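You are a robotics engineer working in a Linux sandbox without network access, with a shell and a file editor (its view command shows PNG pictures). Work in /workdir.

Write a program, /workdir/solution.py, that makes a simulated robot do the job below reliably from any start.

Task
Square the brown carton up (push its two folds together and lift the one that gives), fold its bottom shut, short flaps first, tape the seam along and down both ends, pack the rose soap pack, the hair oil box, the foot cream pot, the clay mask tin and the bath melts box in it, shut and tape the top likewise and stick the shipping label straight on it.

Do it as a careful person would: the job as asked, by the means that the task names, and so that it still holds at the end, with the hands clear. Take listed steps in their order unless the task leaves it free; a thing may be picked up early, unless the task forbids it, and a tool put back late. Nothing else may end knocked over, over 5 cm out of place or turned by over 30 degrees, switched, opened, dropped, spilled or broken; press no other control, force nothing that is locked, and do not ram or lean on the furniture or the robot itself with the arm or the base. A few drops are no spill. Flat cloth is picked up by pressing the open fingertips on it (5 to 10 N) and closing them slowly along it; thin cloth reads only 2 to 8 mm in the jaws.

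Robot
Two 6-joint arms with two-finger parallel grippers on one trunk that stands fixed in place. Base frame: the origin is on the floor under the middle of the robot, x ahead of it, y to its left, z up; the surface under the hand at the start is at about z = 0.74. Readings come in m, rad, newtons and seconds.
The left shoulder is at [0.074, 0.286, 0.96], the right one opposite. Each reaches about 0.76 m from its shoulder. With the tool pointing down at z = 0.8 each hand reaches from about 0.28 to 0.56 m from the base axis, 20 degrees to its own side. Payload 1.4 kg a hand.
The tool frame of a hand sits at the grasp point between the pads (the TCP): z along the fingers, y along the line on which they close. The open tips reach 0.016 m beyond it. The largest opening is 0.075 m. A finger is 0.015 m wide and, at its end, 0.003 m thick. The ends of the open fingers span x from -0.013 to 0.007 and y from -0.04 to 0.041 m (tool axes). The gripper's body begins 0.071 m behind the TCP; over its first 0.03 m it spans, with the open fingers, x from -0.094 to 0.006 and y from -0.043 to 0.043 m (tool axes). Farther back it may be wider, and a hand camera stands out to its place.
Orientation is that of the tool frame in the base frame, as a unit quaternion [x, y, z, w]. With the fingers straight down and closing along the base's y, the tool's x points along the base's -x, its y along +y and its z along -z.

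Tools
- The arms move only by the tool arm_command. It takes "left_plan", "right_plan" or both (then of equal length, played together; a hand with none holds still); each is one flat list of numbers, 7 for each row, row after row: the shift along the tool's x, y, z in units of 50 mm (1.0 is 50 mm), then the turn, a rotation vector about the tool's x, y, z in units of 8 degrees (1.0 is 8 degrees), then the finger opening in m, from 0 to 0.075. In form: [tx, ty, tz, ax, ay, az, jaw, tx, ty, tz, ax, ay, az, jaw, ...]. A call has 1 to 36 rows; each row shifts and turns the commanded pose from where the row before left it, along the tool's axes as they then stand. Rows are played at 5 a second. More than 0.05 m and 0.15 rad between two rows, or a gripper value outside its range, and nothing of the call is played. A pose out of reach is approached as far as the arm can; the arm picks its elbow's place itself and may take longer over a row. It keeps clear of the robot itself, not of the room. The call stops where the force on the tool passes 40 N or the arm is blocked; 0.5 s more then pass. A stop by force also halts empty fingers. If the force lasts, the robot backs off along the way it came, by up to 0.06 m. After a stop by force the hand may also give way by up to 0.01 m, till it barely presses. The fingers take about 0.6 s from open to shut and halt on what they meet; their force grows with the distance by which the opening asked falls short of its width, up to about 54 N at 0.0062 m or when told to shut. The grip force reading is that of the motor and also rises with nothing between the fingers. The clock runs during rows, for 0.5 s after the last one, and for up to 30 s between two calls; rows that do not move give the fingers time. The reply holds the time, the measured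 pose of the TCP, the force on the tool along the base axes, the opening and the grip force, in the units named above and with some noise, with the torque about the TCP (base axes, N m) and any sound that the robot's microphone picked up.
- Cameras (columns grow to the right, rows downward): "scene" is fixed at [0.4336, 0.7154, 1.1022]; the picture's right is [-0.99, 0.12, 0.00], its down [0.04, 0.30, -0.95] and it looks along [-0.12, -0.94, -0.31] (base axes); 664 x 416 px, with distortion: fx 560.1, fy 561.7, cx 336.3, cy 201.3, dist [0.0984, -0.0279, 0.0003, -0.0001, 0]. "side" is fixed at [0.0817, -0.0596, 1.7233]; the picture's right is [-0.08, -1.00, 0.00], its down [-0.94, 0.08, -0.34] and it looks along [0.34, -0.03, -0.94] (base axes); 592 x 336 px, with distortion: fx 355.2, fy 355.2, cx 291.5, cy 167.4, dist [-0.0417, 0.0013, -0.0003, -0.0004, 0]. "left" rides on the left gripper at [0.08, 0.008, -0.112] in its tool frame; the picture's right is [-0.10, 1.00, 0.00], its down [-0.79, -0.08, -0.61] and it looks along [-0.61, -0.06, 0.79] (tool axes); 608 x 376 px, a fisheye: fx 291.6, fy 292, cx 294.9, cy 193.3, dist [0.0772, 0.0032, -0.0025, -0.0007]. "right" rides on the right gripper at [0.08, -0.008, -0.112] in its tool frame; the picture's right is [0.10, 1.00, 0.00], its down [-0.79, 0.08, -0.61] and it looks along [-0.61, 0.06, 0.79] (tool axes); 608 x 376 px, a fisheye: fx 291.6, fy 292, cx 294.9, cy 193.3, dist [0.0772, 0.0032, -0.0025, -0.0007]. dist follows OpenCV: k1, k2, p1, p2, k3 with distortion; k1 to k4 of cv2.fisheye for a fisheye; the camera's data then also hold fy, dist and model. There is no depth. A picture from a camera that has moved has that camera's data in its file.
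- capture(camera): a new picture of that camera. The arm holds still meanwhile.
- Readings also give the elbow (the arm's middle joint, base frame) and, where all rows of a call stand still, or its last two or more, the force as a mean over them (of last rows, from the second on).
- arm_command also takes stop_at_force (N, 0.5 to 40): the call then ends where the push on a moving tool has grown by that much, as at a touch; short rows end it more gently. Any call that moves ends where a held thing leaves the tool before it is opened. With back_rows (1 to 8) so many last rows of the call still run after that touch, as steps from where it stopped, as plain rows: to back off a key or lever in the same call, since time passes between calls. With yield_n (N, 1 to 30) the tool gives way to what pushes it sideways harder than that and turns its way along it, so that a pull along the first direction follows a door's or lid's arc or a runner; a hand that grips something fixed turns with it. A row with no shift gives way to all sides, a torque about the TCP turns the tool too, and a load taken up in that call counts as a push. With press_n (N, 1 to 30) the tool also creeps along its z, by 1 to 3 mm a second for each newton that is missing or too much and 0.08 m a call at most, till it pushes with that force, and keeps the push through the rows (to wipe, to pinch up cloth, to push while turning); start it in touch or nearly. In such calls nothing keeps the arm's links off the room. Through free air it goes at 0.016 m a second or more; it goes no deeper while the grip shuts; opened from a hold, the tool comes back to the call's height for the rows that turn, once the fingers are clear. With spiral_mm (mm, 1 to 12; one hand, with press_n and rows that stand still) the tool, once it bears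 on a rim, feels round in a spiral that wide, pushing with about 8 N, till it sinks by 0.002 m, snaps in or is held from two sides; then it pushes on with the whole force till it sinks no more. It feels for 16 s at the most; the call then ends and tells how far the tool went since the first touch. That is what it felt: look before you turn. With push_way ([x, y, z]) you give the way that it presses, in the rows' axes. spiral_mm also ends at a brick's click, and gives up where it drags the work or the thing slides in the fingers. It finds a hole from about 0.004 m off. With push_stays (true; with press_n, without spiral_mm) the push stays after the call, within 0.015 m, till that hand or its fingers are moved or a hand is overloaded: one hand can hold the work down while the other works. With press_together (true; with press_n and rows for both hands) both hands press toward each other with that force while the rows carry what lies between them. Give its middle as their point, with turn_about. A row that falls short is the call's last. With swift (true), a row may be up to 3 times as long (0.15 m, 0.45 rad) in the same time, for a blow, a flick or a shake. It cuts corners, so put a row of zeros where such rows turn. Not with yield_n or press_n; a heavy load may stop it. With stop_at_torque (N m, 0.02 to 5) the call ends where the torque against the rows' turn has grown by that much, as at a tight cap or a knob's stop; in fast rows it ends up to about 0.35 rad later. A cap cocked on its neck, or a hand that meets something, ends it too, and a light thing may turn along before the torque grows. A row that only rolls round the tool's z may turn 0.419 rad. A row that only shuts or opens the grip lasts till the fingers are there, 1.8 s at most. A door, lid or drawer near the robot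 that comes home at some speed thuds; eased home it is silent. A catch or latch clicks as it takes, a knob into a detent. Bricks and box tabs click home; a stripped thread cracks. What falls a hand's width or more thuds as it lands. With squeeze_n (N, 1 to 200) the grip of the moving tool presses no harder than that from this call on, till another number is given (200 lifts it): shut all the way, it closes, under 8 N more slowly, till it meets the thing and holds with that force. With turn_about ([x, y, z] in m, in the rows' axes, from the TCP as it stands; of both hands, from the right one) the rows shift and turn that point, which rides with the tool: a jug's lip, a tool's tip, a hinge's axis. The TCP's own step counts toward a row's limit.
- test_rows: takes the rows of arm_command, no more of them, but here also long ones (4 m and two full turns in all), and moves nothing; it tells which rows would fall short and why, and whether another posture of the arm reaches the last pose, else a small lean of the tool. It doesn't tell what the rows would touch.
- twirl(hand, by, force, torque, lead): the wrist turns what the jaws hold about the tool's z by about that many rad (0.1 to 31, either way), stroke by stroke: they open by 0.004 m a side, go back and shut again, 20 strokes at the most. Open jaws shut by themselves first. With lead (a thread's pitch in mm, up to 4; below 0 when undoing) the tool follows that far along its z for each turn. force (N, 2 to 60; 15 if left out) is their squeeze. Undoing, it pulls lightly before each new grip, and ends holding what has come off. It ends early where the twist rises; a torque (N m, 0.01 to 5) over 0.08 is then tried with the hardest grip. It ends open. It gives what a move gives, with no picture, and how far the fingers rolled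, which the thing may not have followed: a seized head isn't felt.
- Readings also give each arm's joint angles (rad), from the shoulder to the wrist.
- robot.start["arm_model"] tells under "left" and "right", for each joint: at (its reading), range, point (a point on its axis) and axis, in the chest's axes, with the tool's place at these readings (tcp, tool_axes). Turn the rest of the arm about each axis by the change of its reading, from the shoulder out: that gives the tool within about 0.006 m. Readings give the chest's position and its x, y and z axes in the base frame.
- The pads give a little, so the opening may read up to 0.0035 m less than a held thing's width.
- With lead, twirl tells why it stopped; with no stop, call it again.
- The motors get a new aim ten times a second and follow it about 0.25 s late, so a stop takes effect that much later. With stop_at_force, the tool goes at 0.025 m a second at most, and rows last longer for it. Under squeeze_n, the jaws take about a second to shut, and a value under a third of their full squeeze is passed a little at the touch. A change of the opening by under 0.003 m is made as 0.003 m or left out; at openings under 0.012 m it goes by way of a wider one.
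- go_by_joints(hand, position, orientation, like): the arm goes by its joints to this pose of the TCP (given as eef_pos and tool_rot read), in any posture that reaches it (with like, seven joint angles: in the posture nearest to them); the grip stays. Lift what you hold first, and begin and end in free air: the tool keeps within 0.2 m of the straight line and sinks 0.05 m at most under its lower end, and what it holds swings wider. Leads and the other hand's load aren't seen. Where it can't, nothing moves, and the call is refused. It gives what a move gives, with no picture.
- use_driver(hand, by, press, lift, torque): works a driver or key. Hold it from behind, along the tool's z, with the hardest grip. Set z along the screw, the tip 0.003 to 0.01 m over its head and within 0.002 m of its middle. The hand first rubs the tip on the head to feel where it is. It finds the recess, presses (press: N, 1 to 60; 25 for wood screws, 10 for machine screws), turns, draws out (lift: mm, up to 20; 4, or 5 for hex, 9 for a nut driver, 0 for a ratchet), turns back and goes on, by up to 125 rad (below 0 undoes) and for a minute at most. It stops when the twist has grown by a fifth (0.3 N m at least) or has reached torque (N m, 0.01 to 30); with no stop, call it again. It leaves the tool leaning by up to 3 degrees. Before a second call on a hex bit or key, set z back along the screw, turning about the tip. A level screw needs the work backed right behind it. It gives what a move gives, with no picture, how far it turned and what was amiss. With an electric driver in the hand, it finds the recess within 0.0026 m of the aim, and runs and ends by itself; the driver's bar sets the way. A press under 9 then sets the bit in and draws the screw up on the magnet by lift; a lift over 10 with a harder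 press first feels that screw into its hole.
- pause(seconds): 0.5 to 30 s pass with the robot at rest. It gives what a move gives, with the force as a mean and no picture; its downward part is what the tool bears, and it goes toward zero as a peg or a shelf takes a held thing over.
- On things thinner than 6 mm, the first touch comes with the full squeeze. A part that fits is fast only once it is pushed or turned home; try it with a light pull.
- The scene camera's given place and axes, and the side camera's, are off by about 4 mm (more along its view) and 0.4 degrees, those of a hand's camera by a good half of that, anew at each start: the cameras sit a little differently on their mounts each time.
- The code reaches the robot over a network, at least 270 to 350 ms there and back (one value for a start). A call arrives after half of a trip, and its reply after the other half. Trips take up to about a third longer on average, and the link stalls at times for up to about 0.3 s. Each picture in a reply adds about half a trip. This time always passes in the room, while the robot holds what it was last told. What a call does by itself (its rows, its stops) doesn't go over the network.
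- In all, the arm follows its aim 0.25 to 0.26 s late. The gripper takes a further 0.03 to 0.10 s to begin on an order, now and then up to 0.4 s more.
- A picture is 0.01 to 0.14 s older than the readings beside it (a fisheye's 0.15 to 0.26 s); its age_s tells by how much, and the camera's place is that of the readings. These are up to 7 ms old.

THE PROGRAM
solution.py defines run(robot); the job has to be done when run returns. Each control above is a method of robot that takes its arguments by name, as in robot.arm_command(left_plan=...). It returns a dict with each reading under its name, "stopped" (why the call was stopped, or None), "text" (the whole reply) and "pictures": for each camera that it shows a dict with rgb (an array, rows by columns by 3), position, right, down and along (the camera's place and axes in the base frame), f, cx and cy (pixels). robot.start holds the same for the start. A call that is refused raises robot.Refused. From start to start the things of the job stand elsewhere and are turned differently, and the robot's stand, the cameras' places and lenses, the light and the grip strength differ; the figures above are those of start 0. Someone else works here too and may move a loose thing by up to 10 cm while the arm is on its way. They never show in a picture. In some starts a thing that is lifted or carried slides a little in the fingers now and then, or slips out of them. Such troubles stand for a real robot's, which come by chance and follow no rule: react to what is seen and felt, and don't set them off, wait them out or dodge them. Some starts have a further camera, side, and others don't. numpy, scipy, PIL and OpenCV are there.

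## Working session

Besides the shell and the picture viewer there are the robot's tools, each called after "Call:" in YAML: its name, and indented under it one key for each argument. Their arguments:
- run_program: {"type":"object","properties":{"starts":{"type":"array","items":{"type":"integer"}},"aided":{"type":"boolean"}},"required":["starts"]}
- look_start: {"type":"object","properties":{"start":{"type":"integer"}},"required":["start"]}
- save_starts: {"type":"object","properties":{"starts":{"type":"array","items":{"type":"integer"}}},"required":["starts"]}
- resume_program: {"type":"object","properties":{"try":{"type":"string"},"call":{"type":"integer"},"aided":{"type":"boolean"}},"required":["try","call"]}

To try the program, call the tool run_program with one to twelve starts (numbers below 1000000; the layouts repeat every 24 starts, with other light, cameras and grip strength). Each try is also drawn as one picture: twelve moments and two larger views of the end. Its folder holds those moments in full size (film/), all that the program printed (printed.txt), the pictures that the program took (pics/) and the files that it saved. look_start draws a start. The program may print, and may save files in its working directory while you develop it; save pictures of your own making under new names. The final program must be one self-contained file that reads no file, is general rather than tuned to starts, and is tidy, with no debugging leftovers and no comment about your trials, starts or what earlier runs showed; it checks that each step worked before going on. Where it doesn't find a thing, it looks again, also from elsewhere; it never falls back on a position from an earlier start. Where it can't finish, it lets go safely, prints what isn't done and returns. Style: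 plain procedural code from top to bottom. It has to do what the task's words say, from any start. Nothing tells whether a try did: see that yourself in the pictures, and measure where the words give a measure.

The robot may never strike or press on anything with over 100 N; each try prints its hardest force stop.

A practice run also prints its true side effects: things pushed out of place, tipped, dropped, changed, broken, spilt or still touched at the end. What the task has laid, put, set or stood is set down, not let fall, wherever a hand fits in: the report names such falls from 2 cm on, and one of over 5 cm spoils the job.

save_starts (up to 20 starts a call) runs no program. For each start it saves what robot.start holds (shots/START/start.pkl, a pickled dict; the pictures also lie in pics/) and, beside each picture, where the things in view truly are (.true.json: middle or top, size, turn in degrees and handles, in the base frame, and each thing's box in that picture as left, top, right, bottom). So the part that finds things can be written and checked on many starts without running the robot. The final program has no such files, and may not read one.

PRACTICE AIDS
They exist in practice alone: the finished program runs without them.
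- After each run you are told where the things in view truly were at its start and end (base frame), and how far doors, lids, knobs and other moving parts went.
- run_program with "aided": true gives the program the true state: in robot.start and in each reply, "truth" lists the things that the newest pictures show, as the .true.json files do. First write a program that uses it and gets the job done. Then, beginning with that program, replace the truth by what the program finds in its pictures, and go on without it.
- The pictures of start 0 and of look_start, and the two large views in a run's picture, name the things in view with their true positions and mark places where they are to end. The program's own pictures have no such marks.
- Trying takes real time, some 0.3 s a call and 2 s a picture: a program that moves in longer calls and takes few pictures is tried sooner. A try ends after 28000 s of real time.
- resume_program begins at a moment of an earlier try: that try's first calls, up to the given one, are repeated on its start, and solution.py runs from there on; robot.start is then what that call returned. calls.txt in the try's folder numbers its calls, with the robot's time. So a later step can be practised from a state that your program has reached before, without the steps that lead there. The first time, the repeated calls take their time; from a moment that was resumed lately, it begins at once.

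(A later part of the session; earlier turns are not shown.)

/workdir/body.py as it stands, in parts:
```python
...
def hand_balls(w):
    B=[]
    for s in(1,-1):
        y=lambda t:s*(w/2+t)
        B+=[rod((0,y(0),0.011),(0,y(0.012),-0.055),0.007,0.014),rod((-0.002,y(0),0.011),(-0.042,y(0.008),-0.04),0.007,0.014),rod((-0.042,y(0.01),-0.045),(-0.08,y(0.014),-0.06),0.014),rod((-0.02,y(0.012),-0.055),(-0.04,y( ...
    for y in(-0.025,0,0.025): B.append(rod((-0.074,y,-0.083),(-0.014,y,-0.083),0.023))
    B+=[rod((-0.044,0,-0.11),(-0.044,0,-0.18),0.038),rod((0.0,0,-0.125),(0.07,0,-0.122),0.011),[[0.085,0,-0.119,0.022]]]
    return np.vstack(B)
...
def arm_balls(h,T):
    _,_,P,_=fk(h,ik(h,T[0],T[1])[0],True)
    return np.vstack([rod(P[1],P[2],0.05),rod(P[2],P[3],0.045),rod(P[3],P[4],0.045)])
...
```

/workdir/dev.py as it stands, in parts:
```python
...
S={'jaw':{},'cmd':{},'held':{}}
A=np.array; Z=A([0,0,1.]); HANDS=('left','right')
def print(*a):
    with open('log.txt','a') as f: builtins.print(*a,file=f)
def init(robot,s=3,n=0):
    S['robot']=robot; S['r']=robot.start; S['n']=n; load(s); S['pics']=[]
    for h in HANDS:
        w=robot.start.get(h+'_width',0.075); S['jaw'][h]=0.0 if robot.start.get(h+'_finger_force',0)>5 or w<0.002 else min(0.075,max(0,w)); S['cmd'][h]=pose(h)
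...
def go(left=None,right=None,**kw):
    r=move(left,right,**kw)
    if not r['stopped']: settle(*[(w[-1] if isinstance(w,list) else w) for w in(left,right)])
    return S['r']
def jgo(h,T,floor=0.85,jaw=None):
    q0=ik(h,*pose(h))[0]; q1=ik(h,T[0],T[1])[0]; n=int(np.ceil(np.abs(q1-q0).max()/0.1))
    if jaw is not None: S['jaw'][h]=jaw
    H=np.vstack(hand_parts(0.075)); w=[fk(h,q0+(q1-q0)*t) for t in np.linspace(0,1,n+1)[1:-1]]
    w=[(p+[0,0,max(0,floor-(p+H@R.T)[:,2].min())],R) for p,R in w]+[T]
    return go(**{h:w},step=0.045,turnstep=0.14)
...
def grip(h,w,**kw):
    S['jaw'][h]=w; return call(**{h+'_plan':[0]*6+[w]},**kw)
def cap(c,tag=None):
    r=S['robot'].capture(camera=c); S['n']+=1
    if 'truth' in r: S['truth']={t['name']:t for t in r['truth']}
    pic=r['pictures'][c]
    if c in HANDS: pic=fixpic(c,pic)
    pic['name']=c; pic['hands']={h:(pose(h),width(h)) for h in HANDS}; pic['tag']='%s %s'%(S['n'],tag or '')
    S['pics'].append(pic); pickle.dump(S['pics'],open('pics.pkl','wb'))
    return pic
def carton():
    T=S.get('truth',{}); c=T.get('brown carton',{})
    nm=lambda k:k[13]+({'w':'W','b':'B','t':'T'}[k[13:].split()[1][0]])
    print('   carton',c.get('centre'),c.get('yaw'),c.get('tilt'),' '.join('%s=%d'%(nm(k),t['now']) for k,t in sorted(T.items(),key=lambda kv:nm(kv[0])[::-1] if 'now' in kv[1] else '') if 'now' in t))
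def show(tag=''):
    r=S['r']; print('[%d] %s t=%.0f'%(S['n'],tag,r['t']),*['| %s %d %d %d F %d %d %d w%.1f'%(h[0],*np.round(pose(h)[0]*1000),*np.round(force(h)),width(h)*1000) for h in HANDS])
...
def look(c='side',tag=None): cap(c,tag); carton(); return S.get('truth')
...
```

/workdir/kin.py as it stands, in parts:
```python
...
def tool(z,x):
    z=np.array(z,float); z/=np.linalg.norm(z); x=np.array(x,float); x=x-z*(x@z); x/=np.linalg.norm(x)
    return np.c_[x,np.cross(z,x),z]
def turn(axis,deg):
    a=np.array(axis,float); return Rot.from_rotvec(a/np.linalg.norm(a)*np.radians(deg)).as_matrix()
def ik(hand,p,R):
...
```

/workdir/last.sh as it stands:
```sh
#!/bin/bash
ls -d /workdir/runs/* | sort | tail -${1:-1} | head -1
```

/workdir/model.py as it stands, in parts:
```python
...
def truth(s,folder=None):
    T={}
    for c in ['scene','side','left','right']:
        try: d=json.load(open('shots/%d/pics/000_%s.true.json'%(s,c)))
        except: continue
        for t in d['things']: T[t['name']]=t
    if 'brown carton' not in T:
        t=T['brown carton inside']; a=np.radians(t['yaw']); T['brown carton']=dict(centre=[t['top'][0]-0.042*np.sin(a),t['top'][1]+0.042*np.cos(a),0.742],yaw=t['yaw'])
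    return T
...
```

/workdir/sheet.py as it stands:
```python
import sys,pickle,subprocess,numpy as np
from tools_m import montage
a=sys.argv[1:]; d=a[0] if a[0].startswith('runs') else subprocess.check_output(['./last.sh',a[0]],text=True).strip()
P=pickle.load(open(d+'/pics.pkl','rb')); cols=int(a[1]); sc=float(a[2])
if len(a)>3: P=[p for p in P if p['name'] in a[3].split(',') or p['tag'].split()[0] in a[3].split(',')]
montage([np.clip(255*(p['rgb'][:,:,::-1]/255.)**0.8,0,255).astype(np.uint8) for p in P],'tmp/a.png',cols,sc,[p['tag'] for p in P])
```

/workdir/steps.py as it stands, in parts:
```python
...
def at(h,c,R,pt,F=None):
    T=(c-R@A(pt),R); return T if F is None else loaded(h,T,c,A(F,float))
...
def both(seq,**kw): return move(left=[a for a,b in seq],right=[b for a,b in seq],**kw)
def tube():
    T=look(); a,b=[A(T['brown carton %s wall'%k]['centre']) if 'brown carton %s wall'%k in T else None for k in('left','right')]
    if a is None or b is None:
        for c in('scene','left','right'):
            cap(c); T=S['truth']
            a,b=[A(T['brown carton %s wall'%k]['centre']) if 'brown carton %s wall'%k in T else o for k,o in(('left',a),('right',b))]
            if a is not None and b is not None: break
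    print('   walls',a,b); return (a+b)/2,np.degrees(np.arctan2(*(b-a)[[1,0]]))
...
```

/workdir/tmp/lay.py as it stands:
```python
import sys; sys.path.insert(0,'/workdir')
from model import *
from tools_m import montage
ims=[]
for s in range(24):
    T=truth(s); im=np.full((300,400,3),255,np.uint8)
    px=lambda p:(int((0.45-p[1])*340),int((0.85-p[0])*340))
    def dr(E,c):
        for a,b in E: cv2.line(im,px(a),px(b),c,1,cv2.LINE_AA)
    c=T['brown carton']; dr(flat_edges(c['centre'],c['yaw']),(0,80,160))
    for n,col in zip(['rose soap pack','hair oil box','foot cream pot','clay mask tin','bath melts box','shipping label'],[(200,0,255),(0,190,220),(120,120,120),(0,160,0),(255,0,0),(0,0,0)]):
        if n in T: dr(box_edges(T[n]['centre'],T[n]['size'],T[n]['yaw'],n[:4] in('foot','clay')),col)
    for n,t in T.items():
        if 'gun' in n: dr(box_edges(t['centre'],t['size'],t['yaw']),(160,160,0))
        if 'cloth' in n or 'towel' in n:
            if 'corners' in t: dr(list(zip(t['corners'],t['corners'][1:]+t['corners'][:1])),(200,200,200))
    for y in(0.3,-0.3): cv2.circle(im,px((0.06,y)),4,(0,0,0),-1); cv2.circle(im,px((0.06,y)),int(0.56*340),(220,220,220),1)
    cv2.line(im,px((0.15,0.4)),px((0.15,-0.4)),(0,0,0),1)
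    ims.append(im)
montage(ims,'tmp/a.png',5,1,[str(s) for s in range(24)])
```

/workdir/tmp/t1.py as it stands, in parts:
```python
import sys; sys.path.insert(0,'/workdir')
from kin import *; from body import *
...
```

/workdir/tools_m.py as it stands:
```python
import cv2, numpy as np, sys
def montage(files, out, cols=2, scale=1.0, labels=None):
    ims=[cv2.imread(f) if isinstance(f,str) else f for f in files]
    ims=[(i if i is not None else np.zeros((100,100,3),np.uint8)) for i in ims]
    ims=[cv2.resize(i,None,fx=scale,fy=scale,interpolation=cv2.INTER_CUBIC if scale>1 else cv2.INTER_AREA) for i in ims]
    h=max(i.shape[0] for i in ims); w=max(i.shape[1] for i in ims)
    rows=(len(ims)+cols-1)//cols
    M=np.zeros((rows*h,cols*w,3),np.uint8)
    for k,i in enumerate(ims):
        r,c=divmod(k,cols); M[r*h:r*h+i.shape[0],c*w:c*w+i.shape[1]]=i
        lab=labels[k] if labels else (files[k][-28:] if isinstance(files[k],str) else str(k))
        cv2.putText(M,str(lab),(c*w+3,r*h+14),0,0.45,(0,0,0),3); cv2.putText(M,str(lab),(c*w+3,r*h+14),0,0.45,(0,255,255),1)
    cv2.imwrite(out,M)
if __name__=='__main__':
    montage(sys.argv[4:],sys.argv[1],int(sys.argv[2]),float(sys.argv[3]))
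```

```bash
cd /workdir; cat > tmp/f1.py <<'E'
import sys; sys.path.insert(0,'/workdir')
from kin import *; from body import *
from model import truth
import itertools
Z=np.array([0,0,1.])
def flap_pose(hinge,yaw,phi,lam,s,flip,r=0.05):
    u,v,_=turn(Z,yaw).T; p,l=np.radians([phi,lam]); d=-v*np.cos(p)+Z*np.sin(p)
    z=u*np.cos(l)-d*np.sin(l); x=flip*(u*np.sin(l)+d*np.cos(l))
    return hinge+s*u+r*d,tool(z,x)
def bar(h,T):
    B=np.vstack([put(hand_balls(0.04),T),arm_balls(h,T)[-3:]])
    dx=np.maximum(B[:,0]-0.15,0); dz=np.maximum(B[:,2]-0.88,0); return (np.hypot(dx,dz)-B[:,3]).min()
for h in('left','right'):
  for s in range(24):
    c=truth(s)['brown carton']; yaw=c['yaw']; u,v,_=turn(Z,yaw).T; c=np.array([*c['centre'][:2],0])+0.025*u
    best=[]
    for lam,flip,p0,so in itertools.product(range(30,151,10),(1,-1),(10,25,40,55),(-0.04,0,0.04)):
        h0=c-0.048*v+0.895*Z; h1=c+0.02*v+0.99*Z; h2=c+0.0785*v+0.911*Z
        P=[flap_pose(hh,yaw,ph,lam,so,flip) for hh,ph in((h0,p0),((h0+h1)/2,(p0+100)/2),(h1,100),(h2,90))]
        m=min(ik(h,*T)[1] for T in P); b=bar(h,P[0])
        best.append((round(min(m,0.25,b*10)-p0*0.001-abs(so)*0.3,3),round(m,2),round(b,3),lam,flip,p0,so))
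    best.sort(reverse=True); print(h,s,[tuple(float(x) for x in b) for b in best[:2]])
E
python3 tmp/f1.py
```

```text
left 0 [(0.225, 0.44, 0.036, 30.0, -1.0, 25.0, 0.0), (0.213, 0.7, 0.026, 30.0, -1.0, 25.0, -0.04)]
left 1 [(-0.42, -0.4, 0.074, 40.0, 1.0, 10.0, -0.04), (-0.435, -0.4, 0.104, 40.0, 1.0, 25.0, -0.04)]
left 2 [(-0.217, -0.19, 0.012, 30.0, -1.0, 10.0, -0.04), (-0.232, -0.19, 0.063, 30.0, -1.0, 25.0, -0.04)]
left 3 [(0.225, 0.32, 0.04, 30.0, -1.0, 25.0, 0.0), (0.213, 0.4, 0.04, 30.0, -1.0, 25.0, -0.04)]
left 4 [(-0.454, -0.43, 0.016, 30.0, -1.0, 10.0, -0.04), (-0.469, -0.43, 0.067, 30.0, -1.0, 25.0, -0.04)]
left 5 [(-0.457, -0.44, 0.076, 40.0, 1.0, 10.0, -0.04), (-0.472, -0.44, 0.105, 40.0, 1.0, 25.0, -0.04)]
left 6 [(-0.444, -0.42, 0.132, 30.0, 1.0, 10.0, -0.04), (-0.459, -0.42, 0.154, 30.0, 1.0, 25.0, -0.04)]
left 7 [(0.071, 0.1, 0.009, 30.0, -1.0, 10.0, -0.04), (0.059, 0.1, 0.056, 30.0, -1.0, 25.0, -0.04)]
left 8 [(0.053, 0.08, 0.024, 30.0, -1.0, 10.0, -0.04), (0.038, 0.08, 0.073, 30.0, -1.0, 25.0, -0.04)]
left 9 [(-0.349, -0.33, 0.041, 30.0, -1.0, 10.0, -0.04), (-0.364, -0.33, 0.087, 30.0, -1.0, 25.0, -0.04)]
left 10 [(-0.037, -0.01, 0.013, 30.0, -1.0, 10.0, -0.04), (-0.052, -0.01, 0.065, 30.0, -1.0, 25.0, -0.04)]
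left 11 [(0.197, 0.23, 0.058, 30.0, -1.0, 25.0, -0.04), (0.182, 0.23, 0.103, 30.0, -1.0, 40.0, -0.04)]
left 12 [(0.093, 0.13, 0.055, 30.0, -1.0, 25.0, -0.04), (0.078, 0.13, 0.1, 30.0, -1.0, 40.0, -0.04)]
left 13 [(0.037, 0.07, 0.02, 30.0, -1.0, 25.0, -0.04), (0.022, 0.07, 0.047, 30.0, -1.0, 40.0, -0.04)]
left 14 [(0.156, 0.19, 0.042, 30.0, -1.0, 25.0, -0.04), (0.141, 0.19, 0.079, 30.0, -1.0, 40.0, -0.04)]
left 15 [(0.21, 0.38, 0.047, 30.0, -1.0, 40.0, 0.0), (0.198, 0.55, 0.047, 30.0, -1.0, 40.0, -0.04)]
left 16 [(-0.137, -0.11, 0.025, 30.0, -1.0, 10.0, -0.04), (-0.152, -0.11, 0.074, 30.0, -1.0, 25.0, -0.04)]
left 17 [(-0.111, -0.07, 0.018, 30.0, -1.0, 25.0, -0.04), (-0.126, -0.07, 0.044, 30.0, -1.0, 40.0, -0.04)]
left 18 [(-0.454, -0.43, 0.016, 30.0, -1.0, 10.0, -0.04), (-0.469, -0.43, 0.067, 30.0, -1.0, 25.0, -0.04)]
left 19 [(-0.563, -0.54, 0.062, 40.0, 1.0, 10.0, -0.04), (-0.578, -0.54, 0.094, 40.0, 1.0, 25.0, -0.04)]
left 20 [(0.194, 0.23, 0.069, 30.0, -1.0, 25.0, -0.04), (0.179, 0.23, 0.114, 30.0, -1.0, 40.0, -0.04)]
left 21 [(0.213, 0.26, 0.062, 30.0, -1.0, 25.0, -0.04), (0.198, 0.26, 0.11, 30.0, -1.0, 40.0, -0.04)]
left 22 [(-0.379, -0.36, 0.012, 30.0, -1.0, 10.0, -0.04), (-0.394, -0.36, 0.06, 30.0, -1.0, 25.0, -0.04)]
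left 23 [(-1.173, -1.15, 0.157, 30.0, 1.0, 10.0, -0.04), (-1.188, -1.15, 0.186, 30.0, 1.0, 25.0, -0.04)]
right 0 [(-0.146, -0.12, -0.006, 40.0, 1.0, 10.0, 0.04), (-0.161, -0.12, 0.026, 40.0, 1.0, 25.0, 0.04)]
right 1 [(-0.225, -0.2, 0.077, 150.0, -1.0, 10.0, -0.04), (-0.24, -0.2, 0.114, 150.0, -1.0, 25.0, -0.04)]
right 2 [(-0.203, -0.18, 0.023, 140.0, -1.0, 10.0, -0.04), (-0.204, -0.18, 0.041, 150.0, -1.0, 10.0, -0.04)]
right 3 [(0.192, 0.25, 0.106, 150.0, -1.0, 55.0, 0.0), (0.183, 0.29, 0.106, 150.0, 1.0, 55.0, -0.04)]
right 4 [(-0.328, -0.31, 0.037, 140.0, -1.0, 10.0, -0.04), (-0.338, -0.32, 0.021, 130.0, -1.0, 10.0, -0.04)]
right 5 [(-0.331, -0.31, 0.08, 150.0, -1.0, 10.0, -0.04), (-0.346, -0.31, 0.122, 150.0, -1.0, 25.0, -0.04)]
right 6 [(-0.388, -0.37, 0.122, 150.0, -1.0, 10.0, -0.04), (-0.403, -0.37, 0.15, 150.0, -1.0, 25.0, -0.04)]
right 7 [(-0.471, -0.45, 0.039, 40.0, 1.0, 10.0, 0.04), (-0.486, -0.45, 0.079, 40.0, 1.0, 25.0, 0.04)]
right 8 [(-0.232, -0.21, 0.084, 150.0, -1.0, 10.0, -0.04), (-0.247, -0.21, 0.12, 150.0, -1.0, 25.0, -0.04)]
right 9 [(-0.083, -0.06, 0.074, 150.0, -1.0, 10.0, -0.04), (-0.098, -0.06, 0.107, 150.0, -1.0, 25.0, -0.04)]
right 10 [(0.065, 0.1, 0.07, 150.0, -1.0, 25.0, -0.04), (0.05, 0.1, 0.115, 150.0, -1.0, 40.0, -0.04)]
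right 11 [(-0.533, -0.51, 0.064, 30.0, 1.0, 10.0, 0.04), (-0.548, -0.51, 0.098, 30.0, 1.0, 25.0, 0.04)]
right 12 [(-0.299, -0.28, 0.038, 140.0, -1.0, 10.0, -0.04), (-0.306, -0.28, 0.048, 150.0, -1.0, 10.0, -0.04)]
right 13 [(-0.156, -0.13, -0.004, 130.0, -1.0, 10.0, -0.04), (-0.171, -0.13, 0.019, 130.0, -1.0, 25.0, -0.04)]
right 14 [(0.016, 0.05, 0.058, 150.0, -1.0, 25.0, -0.04), (0.001, 0.05, 0.089, 150.0, -1.0, 40.0, -0.04)]
right 15 [(0.107, 0.17, 0.068, 150.0, 1.0, 55.0, -0.04), (0.105, 0.17, 0.065, 150.0, -1.0, 55.0, -0.04)]
right 16 [(0.185, 0.22, 0.072, 150.0, -1.0, 25.0, -0.04), (0.159, 0.21, 0.11, 150.0, -1.0, 40.0, -0.04)]
right 17 [(-0.099, -0.06, 0.01, 130.0, -1.0, 25.0, -0.04), (-0.102, -0.07, 0.011, 140.0, -1.0, 25.0, -0.04)]
right 18 [(-0.328, -0.31, 0.037, 140.0, -1.0, 10.0, -0.04), (-0.338, -0.32, 0.021, 130.0, -1.0, 10.0, -0.04)]
right 19 [(-0.476, -0.45, 0.068, 150.0, -1.0, 10.0, -0.04), (-0.478, -0.46, 0.052, 140.0, -1.0, 10.0, -0.04)]
right 20 [(-0.546, -0.52, 0.021, 70.0, -1.0, 10.0, 0.04), (-0.553, -0.54, 0.024, 90.0, -1.0, 10.0, 0.0)]
right 21 [(0.198, 0.3, 0.109, 150.0, 1.0, 40.0, -0.04), (0.194, 0.22, 0.062, 150.0, -1.0, 25.0, 0.0)]
right 22 [(-0.145, -0.12, 0.035, 30.0, 1.0, 10.0, 0.04), (-0.16, -0.12, 0.085, 30.0, 1.0, 25.0, 0.04)]
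right 23 [(0.012, 0.05, 0.111, 150.0, -1.0, 25.0, -0.04), (-0.001, 0.02, 0.083, 150.0, -1.0, 10.0, -0.04)]
```

```bash
cd /workdir; python3 tmp/lay.py
```

```text
(no output)
```

View /workdir/tmp/a.png

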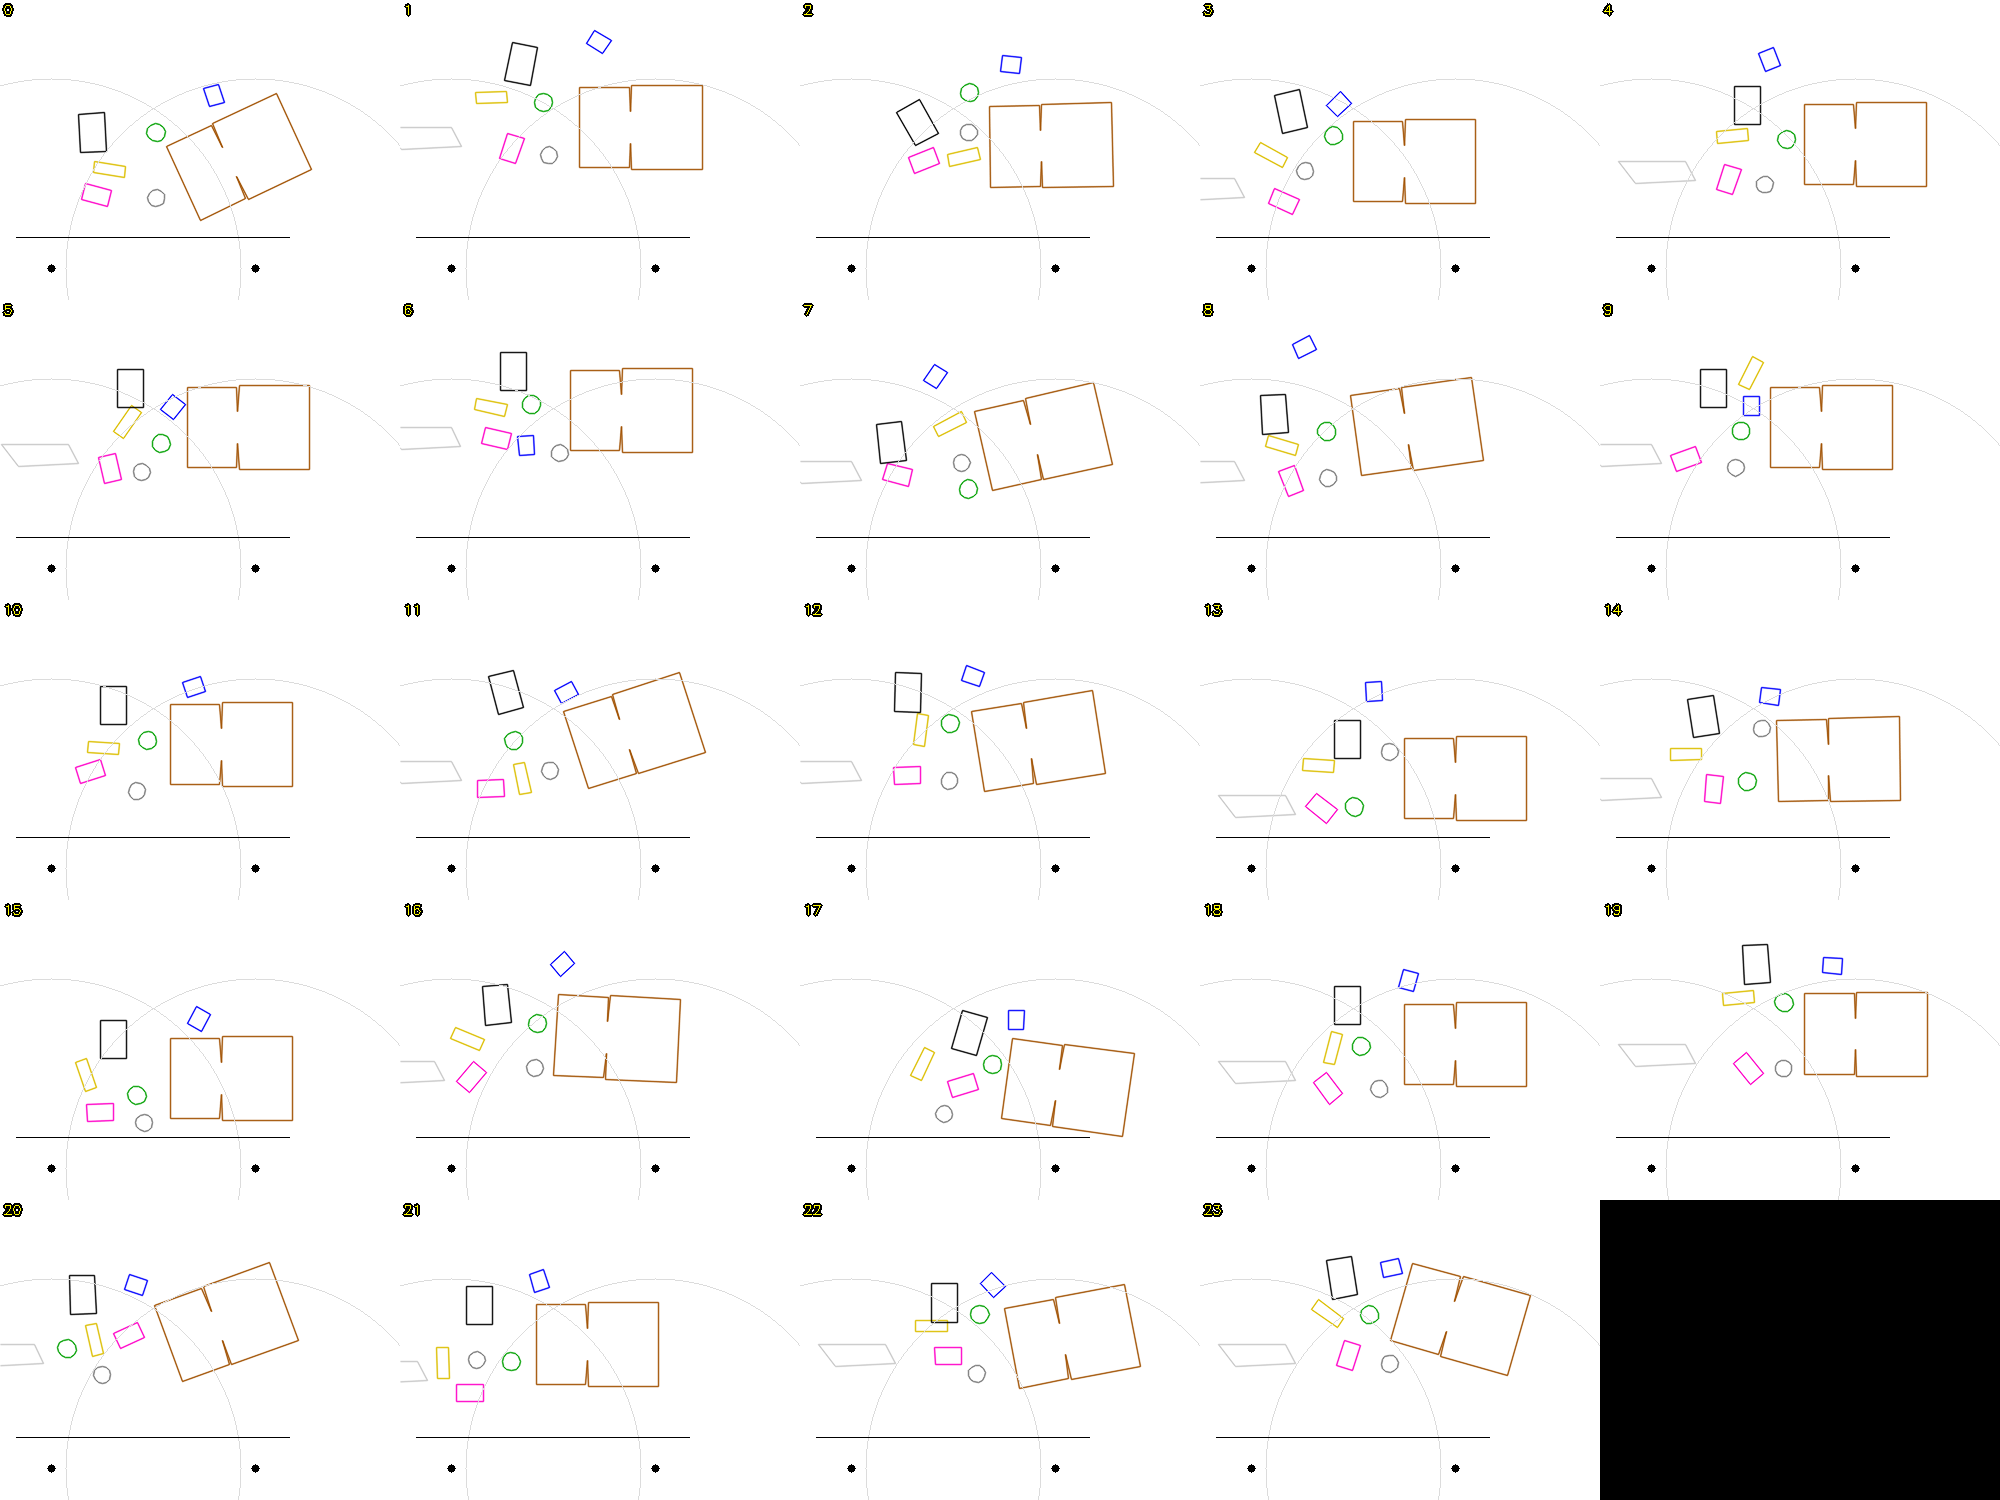

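```bash
cd /workdir; cat > tmp/f1.py <<'E'
import sys; sys.path.insert(0,'/workdir')
from kin import *; from body import *
from model import truth
import itertools
Z=np.array([0,0,1.])
def flap_pose(hinge,yaw,phi,lam,s,flip,r=0.05):
    u,v,_=turn(Z,yaw).T; p,l=np.radians([phi,lam]); d=-v*np.cos(p)+Z*np.sin(p)
    z=u*np.cos(l)-d*np.sin(l); x=flip*(u*np.sin(l)+d*np.cos(l))
    return hinge+s*u+r*d,tool(z,x)
def bar(h,T):
    B=np.vstack([put(hand_balls(0.04),T),arm_balls(h,T)[-3:]])
    dx=np.maximum(B[:,0]-0.15,0); dz=np.maximum(B[:,2]-0.88,0); return (np.hypot(dx,dz)-B[:,3]).min()
h='left'
for s in range(24):
    c=truth(s)['brown carton']; yaw=c['yaw']; u,v,_=turn(Z,yaw).T; c=np.array([*c['centre'][:2],0])+0.025*u
    best=[]
    for lam,flip,p0,so,y2 in itertools.product((30,40),(1,-1),(10,25,40),(-0.04,),(-70,-60,-50)):
        c2=c-0.015*v+0.01*u; v2=turn(Z,y2)[:,1]
        h0=c-0.048*v+0.895*Z; h1=c2+0.0*v2+0.98*Z; h2=c2+0.0785*v2+0.911*Z
        P=[flap_pose(hh,yw,ph,lam,so,flip) for hh,ph,yw in((h0,p0,yaw),((h0+h1)/2,(p0+100)/2,(yaw+y2)/2),(h1,100,y2),(h2,90,y2))]
        m=[ik(h,*T)[1] for T in P]; b=bar(h,P[0])
        best.append((round(min(*m,0.25,b*10)-p0*0.001+(y2+60)**2*-1e-5,3),*np.round(m,2),round(b,3),lam,flip,p0,y2))
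    best.sort(reverse=True); print(h,s,[tuple(float(x) for x in b) for b in best[:1]])
E
python3 tmp/f1.py
```

```text
left 0 [(0.225, 0.76, 1.01, 0.77, 0.98, 0.026, 30.0, -1.0, 25.0, -60.0)]
left 1 [(0.24, 0.32, 0.96, 0.33, 0.45, 0.043, 30.0, -1.0, 10.0, -60.0)]
left 2 [(0.225, 0.65, 0.87, 0.42, 0.58, 0.063, 30.0, -1.0, 25.0, -60.0)]
left 3 [(0.225, 0.54, 1.1, 0.83, 1.06, 0.041, 40.0, -1.0, 25.0, -60.0)]
left 4 [(0.172, 0.74, 0.55, 0.2, 0.45, 0.067, 30.0, -1.0, 25.0, -50.0)]
left 5 [(0.239, 0.38, 0.78, 0.29, 0.49, 0.044, 30.0, -1.0, 10.0, -50.0)]
left 6 [(0.239, 0.34, 0.89, 0.3, 0.46, 0.079, 30.0, -1.0, 10.0, -50.0)]
left 7 [(0.225, 0.71, 0.87, 0.44, 0.59, 0.056, 30.0, -1.0, 25.0, -60.0)]
left 8 [(0.225, 0.69, 0.99, 0.34, 0.48, 0.079, 40.0, -1.0, 25.0, -60.0)]
left 9 [(0.24, 0.25, 1.13, 0.47, 0.58, 0.041, 30.0, -1.0, 10.0, -60.0)]
left 10 [(0.225, 0.68, 0.96, 0.37, 0.55, 0.065, 40.0, -1.0, 25.0, -60.0)]
left 11 [(0.225, 0.71, 0.95, 0.5, 0.64, 0.058, 30.0, -1.0, 25.0, -60.0)]
left 12 [(0.225, 0.63, 1.03, 0.58, 0.73, 0.055, 30.0, -1.0, 25.0, -60.0)]
left 13 [(0.21, 0.97, 0.8, 0.51, 0.76, 0.047, 30.0, -1.0, 40.0, -60.0)]
left 14 [(0.225, 0.72, 0.94, 0.45, 0.67, 0.042, 40.0, -1.0, 25.0, -60.0)]
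left 15 [(0.21, 0.8, 1.15, 0.77, 1.04, 0.047, 40.0, -1.0, 40.0, -60.0)]
left 16 [(0.225, 0.6, 1.13, 0.47, 0.63, 0.079, 40.0, -1.0, 25.0, -60.0)]
left 17 [(0.21, 0.93, 0.84, 0.53, 0.79, 0.044, 30.0, -1.0, 40.0, -60.0)]
left 18 [(0.172, 0.74, 0.55, 0.2, 0.45, 0.067, 30.0, -1.0, 25.0, -50.0)]
left 19 [(0.06, 0.49, 0.5, 0.07, 0.3, 0.034, 30.0, -1.0, 10.0, -50.0)]
left 20 [(0.225, 0.7, 0.99, 0.49, 0.6, 0.069, 30.0, -1.0, 25.0, -60.0)]
left 21 [(0.225, 0.44, 1.04, 0.81, 0.98, 0.065, 40.0, -1.0, 25.0, -60.0)]
left 22 [(-0.017, 0.65, 0.29, -0.01, 0.23, 0.012, 30.0, -1.0, 10.0, -50.0)]
left 23 [(-0.078, 0.5, 0.5, -0.07, 0.11, 0.117, 30.0, -1.0, 10.0, -50.0)]
```

```bash
cd /workdir; cat >> steps.py <<'E'
def flap_pose(hinge,yaw,phi,lam=35,s=-0.04,r=0.053,back=0):
    u,v,_=turn(Z,yaw).T; p,l=np.radians([phi,lam]); d=-v*np.cos(p)+Z*np.sin(p)
    z=u*np.cos(l)-d*np.sin(l); x=-(u*np.sin(l)+d*np.cos(l))
    return hinge+s*u+r*d-back*z,tool(z,x)
E
cat > solution.py <<'E'
import sys; sys.path.insert(0,'/workdir')
from steps import *
def run(robot):
    init(robot,n=72); c,yaw=tube(); u,v,_=turn(Z,yaw).T; c[2]=0
    jgo('right',(A([0.3,-0.45,0.98]),tool([0.3,-0.1,-1],[-1,0,0])),floor=0.93)
    h0=c-0.048*v+0.895*Z; dn=-0.022*Z
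    jgo('left',flap_pose(h0+dn,yaw,25,back=0.09),jaw=0.05); cap('left')
    go(left=flap_pose(h0+dn,yaw,25)); show('in'); look('left')
    go(left=flap_pose(h0,yaw,25)+(0.012,),step=0.005); show('up'); look('left')
    grip('left',0); show('pinch'); look(); cap('scene')
    y2=-58; c2=c+0.02*u; v2=turn(Z,y2)[:,1]; h1=c2+0.985*Z; h2=c2+0.0785*v2+0.911*Z
    for t in(0.25,0.5,0.75,1):
        go(left=flap_pose(h0+(h1-h0)*t+0.02*np.sin(np.pi*t)*Z,yaw+(y2-yaw)*max(0,2*t-1),25+85*t)); show('t %.2f'%t); look(); cap('scene')
    for t in(0.33,0.67,1):
        go(left=flap_pose(h1+(h2-h1)*t+0.012*np.sin(np.pi*t)*Z,y2,110-20*t)); show('down %.2f'%t); look(); cap('scene')
    grip('left',0.03); go(left=flap_pose(h2,y2,90,back=0.08)); show(); look(); cap('scene'); cap('left')
E
cat runs/020_start3/calls.txt | tail -3
```

```text
70 92.4 s pause
71 92.7 s capture
72 93.2 s capture
```

Call:
resume_program:
  try: "runs/020_start3"
  call: 72
  aided: true

```text
start 3: the program ran to its end; ended at 157 s after 56 calls; force stops 0; side effects: none; picture: runs/027_start3/film.png
truly, at the start (base frame, m): brown carton middle [0.375, -0.105, 0.742], turned -90.0 degrees; rose soap pack middle [0.257, 0.204, 0.754], turned 66.0 degrees; brown carton inside top [0.333, -0.105, 0.818], turned -90.0 degrees; hair oil box middle [0.394, 0.24, 0.757], turned -119.0 degrees; foot cream pot middle [0.347, 0.14, 0.759], turned 87.0 degrees; clay mask tin middle [0.451, 0.057, 0.754], turned 37.0 degrees; bath melts box middle [0.544, 0.042, 0.758], turned -46.0 degrees; shipping label middle [0.522, 0.182, 0.815], turned -78.0 degrees; purple face cloth middle [0.302, 0.435, 0.768], its own corners [[0.325, 0.547, 0.743], [0.36, 0.43, 0.745], [0.268, 0.32, 0.743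], [0.366, 0.452, 0.786]], 21% lying open; brown carton left bottom flap middle [0.293, -0.075, 0.748], turned to 0.0 degrees (shut 90.0, open 0.0); brown carton front bottom flap middle [0.289, -0.105, 0.742], turned to 0.0 degrees (shut 90.0, open 0.0); brown carton left wall middle [0.375, -0.075, 0.748], turned to 2.0 degrees (shut 90.0, open 0.0); brown carton back bottom flap middle [0.289, -0.255, 0.751], turned to 0.0 degrees (shut 90.0, open 0.0); brown carton left top flap middle [0.457, -0.075, 0.748], turned to 0.0 degrees (shut 90.0, open 0.0); brown carton back wall middle [0.375, -0.255, 0.751], turned to 178.0 degrees (shut 90.0, open 0.0); brown carton front top flap middle [0.461, -0.105, 0.742], turned to 0.0 degrees (shut 90.0, open 0.0)
truly, at the end (base frame, m): brown carton middle [0.314, -0.174, 0.864], turned -58.0 degrees; rose soap pack middle [0.257, 0.204, 0.754], turned 66.0 degrees; brown carton inside top [0.38, -0.134, 0.906], turned -58.0 degrees; hair oil box middle [0.394, 0.24, 0.757], turned -119.0 degrees; foot cream pot middle [0.347, 0.14, 0.759], turned 87.0 degrees; clay mask tin middle [0.451, 0.057, 0.754], turned 37.0 degrees; bath melts box middle [0.544, 0.042, 0.758], turned -46.0 degrees; shipping label middle [0.522, 0.182, 0.815], turned -78.0 degrees; brown carton left bottom flap middle [0.327, -0.05, 0.946], turned to 0.0 degrees (shut 90.0, open 0.0); brown carton back bottom flap middle [0.457, -0.104, 0.95], turned to -8.9 degrees (shut 90.0, open 0.0); brown carton left wall middle [0.327, -0.05, 0.864], turned to 84.1 degrees (shut 90.0, open 0.0); brown carton back wall middle [0.452, -0.107, 0.864], turned to 95.9 degrees (shut 90.0, open 0.0); brown carton front bottom flap middle [0.314, -0.174, 0.95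], turned to 0.2 degrees (shut 90.0, open 0.0); brown carton right bottom flap middle [0.439, -0.232, 0.946], turned to -0.0 degrees (shut 90.0, open 0.0); brown carton left top flap middle [0.327, -0.05, 0.782], turned to -0.0 degrees (shut 90.0, open 0.0); teal tape gun middle [0.408, -0.442, 0.769], turned 15.0 degrees
truly, parts that move: brown carton left bottom flap turns from 90 (shut) to 0 (open) degrees: 0 at the start, 0 to 0 on the way, 0 at the end; brown carton front bottom flap turns from 90 (shut) to 0 (open) degrees: 0 at the start, 0 to 0.2 on the way, 0.2 at the end; brown carton left wall turns from 90 (shut) to 0 (open) degrees: 2 at the start, 2 to 92.5 on the way, 84.1 at the end; brown carton back bottom flap turns from 90 (shut) to 0 (open) degrees: 0 at the start, -30.6 to 0 on the way, -8.9 at the end; brown carton left top flap turns from 90 (shut) to 0 (open) degrees: 0 at the start, 0 to 0 on the way, -0 at the end; brown carton back wall turns from 90 (shut) to 0 (open) degrees: 178 at the start, 87.5 to 178 on the way, 95.9 at the end; brown carton front top flap turns from 90 (shut) to 0 (open) degrees: 0 at the start, 0 to 0 on the way, 0 at the end; brown carton right wall turns from 90 (shut) to 0 (open) degrees: 92.5 at the start, 84 to 92.5 on the way, 84.1 at the end
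```

```bash
cd /workdir; cat $(./last.sh)/log.txt; python3 sheet.py 1 4 0.7 scene,left
```

```text
   carton [0.382, -0.132, 0.742] -88.0 0 bB=0 fB=0 lB=0 rB=0 bT=0 rT=0 bW=87 lW=92 rW=92
   walls [ 0.379 -0.021  0.819] [ 0.385 -0.235  0.819]
[82] in t=110 | l 285 -91 896 F 1 -1 -2 w49.6 | r 300 -451 979 F 0 0 0 w75.1
   carton [0.382, -0.132, 0.742] -88.0 0 bB=0 fB=0 lB=0 rB=0 bT=0 lT=0 bW=87 lW=92 rW=92
   STOPPED stopped in row 5 (left hand): the held thing left the tool; the commanded pose is now the 
[84] up t=113 | l 287 -90 919 F 0 -1 0 w11.9 | r 300 -450 979 F 0 0 0 w75.1
   carton [0.369, -0.129, 0.751] -89.0 5 bB=-5 fB=0 lB=0 rB=0 bT=0 lT=0 bW=88 lW=91 rW=91
[86] pinch t=119 | l 287 -91 923 F 1 0 -1 w3.8 | r 300 -450 979 F 0 0 0 w75.1
   carton [0.368, -0.129, 0.748] -89.0 6 bB=-14 fB=0 lB=0 rB=0 bT=0 lT=0 bW=89 lW=90 rW=90
[91] t 0.25 t=124 | l 309 -97 975 F -1 1 2 w4.6 | r 300 -450 979 F 1 0 0 w75.1
   carton [0.333, -0.132, 0.782] -89.0 23 bB=-18 fB=0 lB=0 rB=0 bT=0 bW=90 lW=89 rW=89
[96] t 0.50 t=129 | l 331 -97 1005 F 3 -3 1 w4.1 | r 300 -450 979 F -1 1 0 w75.1
   carton [0.3, -0.13, 0.809] -88.0 37 bB=-29 fB=0 lB=0 rB=0 bT=0 bW=92 lW=87 rW=87
[101] t 0.75 t=133 | l 359 -105 1029 F 3 -3 0 w3.2 | r 300 -450 979 F 0 0 0 w75.1
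   carton [0.236, -0.175, 0.895] -73.0 76 bB=-13 fB=0 lB=0 rB=0 bT=0 bW=93 lW=86 rW=86
[106] t 1.00 t=138 | l 377 -106 1034 F -2 3 -2 w3.2 | r 300 -450 979 F 1 0 -1 w75.1
   carton [0.244, -0.225, 0.957] -57.0 96 bB=-14 fB=0 lB=0 rB=0 bT=0 bW=93 lW=86 rW=86
[111] down 0.33 t=143 | l 395 -93 1022 F -1 1 -3 w3.2 | r 300 -450 979 F 0 0 0 w75.1
   carton [0.27, -0.206, 0.921] -58.0 89 bB=-14 fB=0 lB=0 rB=0 bT=0 bW=93 lW=86 rW=86
[114] down 0.67 t=145 | l 410 -83 1000 F 0 0 0 w3.2 | r 300 -450 979 F -1 0 0 w75.1
   carton [0.296, -0.19, 0.883] -58.0 82 bB=-14 fB=0 lB=0 rB=0 bT=0 bW=93 lW=86 rW=86
[119] down 1.00 t=149 | l 430 -74 966 F -3 2 1 w3.5 | r 300 -450 979 F 0 0 1 w75.1
   carton [0.311, -0.176, 0.864] -58.0 88 bB=-3 fB=0 lB=0 rB=0 bT=0 bW=95 lW=84 rW=84
[125]  t=155 | l 393 -18 1012 F -2 2 -2 w30.4 | r 300 -450 979 F 0 0 1 w75.1
   carton [0.314, -0.174, 0.864] -58.0 90 bB=-8 fB=0 lB=0 rB=0 lT=0 bW=95 lW=84
```

View /workdir/tmp/a.png

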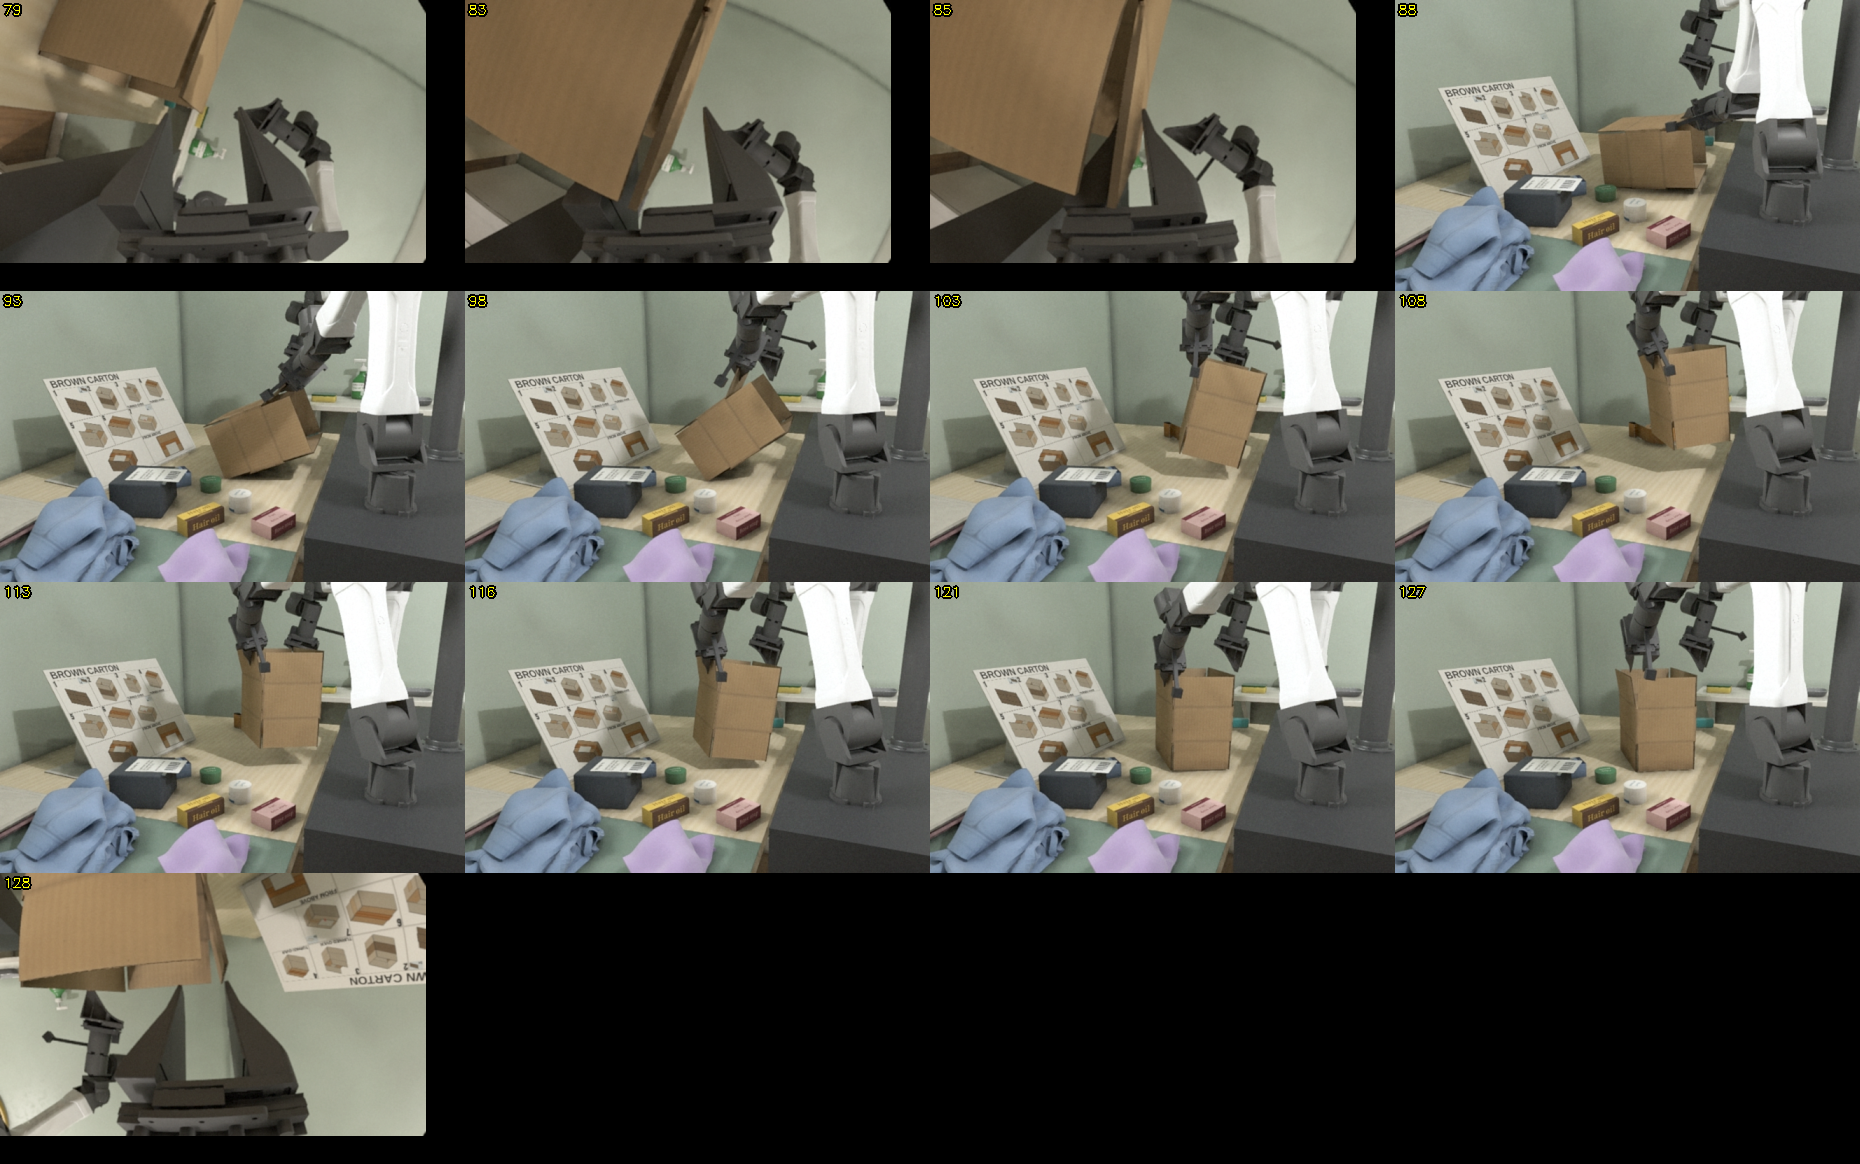

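```bash
cd /workdir; cat >> steps.py <<'E'
def box():
    P={}
    for c in('side','scene','left','right'):
        cap(c); T=S['truth']
        for k,n in(('l','brown carton left wall'),('r','brown carton right wall'),('f','brown carton'),('b','brown carton back wall'),('i','brown carton inside')):
            if n in T: P[k]=T[n]
        if 'i' in P and ('l' in P or 'r' in P): break
        if 'f' in P and ('l' in P or 'r' in P): break
    carton(); f=P.get('f') or P['i']; yaw=f['yaw']; u=turn(Z,yaw)[:,0]
    c=A(P['l']['centre'])+0.105*u if 'l' in P else A(P['r']['centre'])-0.105*u
    print('   box',c,yaw); c[2]=0; return c,yaw
def short_flaps(c,yaw,top,over=132,t=0.02,dbg=False):
    u,v,_=turn(Z,yaw).T; RL=tool(u*np.tan(np.radians(38))-Z,-u); RR=tool(-Z+0.27*u+0.3*v,-u)
    def two(s,z,k=1): return at('left',c+t*v-s*u+(top+z)*Z,RL,[0.007*k-0.008*(1-k),0,0.016]),at('right',c+t*v+s*u+(top+z)*Z,RR,[0.007*(1-k)-0.008*k,0,0.016])
    a,b=two(0.14,0.1,0); jgo('left',a,floor=top+0.09,jaw=0); jgo('right',b,floor=top+0.09,jaw=0)
    go(*two(0.135,0.05,0)); show('beside'); look()
    arc=lambda a,r=0.052:two(0.105-r*np.sin(np.radians(a))+0.003*np.cos(np.radians(a)),r*np.cos(np.radians(a))+0.003*np.sin(np.radians(a)),min(1,a/60))
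    if dbg:
        for aa in((0,15,30),(45,60),(75,90)):
            both([arc(a) for a in aa],step=0.015,keep=True); show('arc %d'%aa[-1]); look()
        cap('scene'); both([two(0.06,0.08)],keep=True); look(); both([arc(90)],keep=True)
        both([arc(105),arc(120)],step=0.015,keep=True); show('120'); look(); both([two(0.06,0.06)],keep=True); look()
    else: both([arc(a) for a in(0,15,30,45,60,75,90,105)],step=0.015,keep=True)
    both([arc(120),arc(over)],step=0.015,keep=True); show('over'); look(); cap('scene')
    both([arc(100),two(0.07,0.04),two(0.08,0.11)],keep=True); look()
E
cat > solution.py <<'E'
import sys; sys.path.insert(0,'/workdir')
from steps import *
def run(robot):
    init(robot,n=128); c,yaw=box()
    short_flaps(c,yaw,0.908,dbg=True); cap('left'); cap('right')
E

```

```text
(no output)
```

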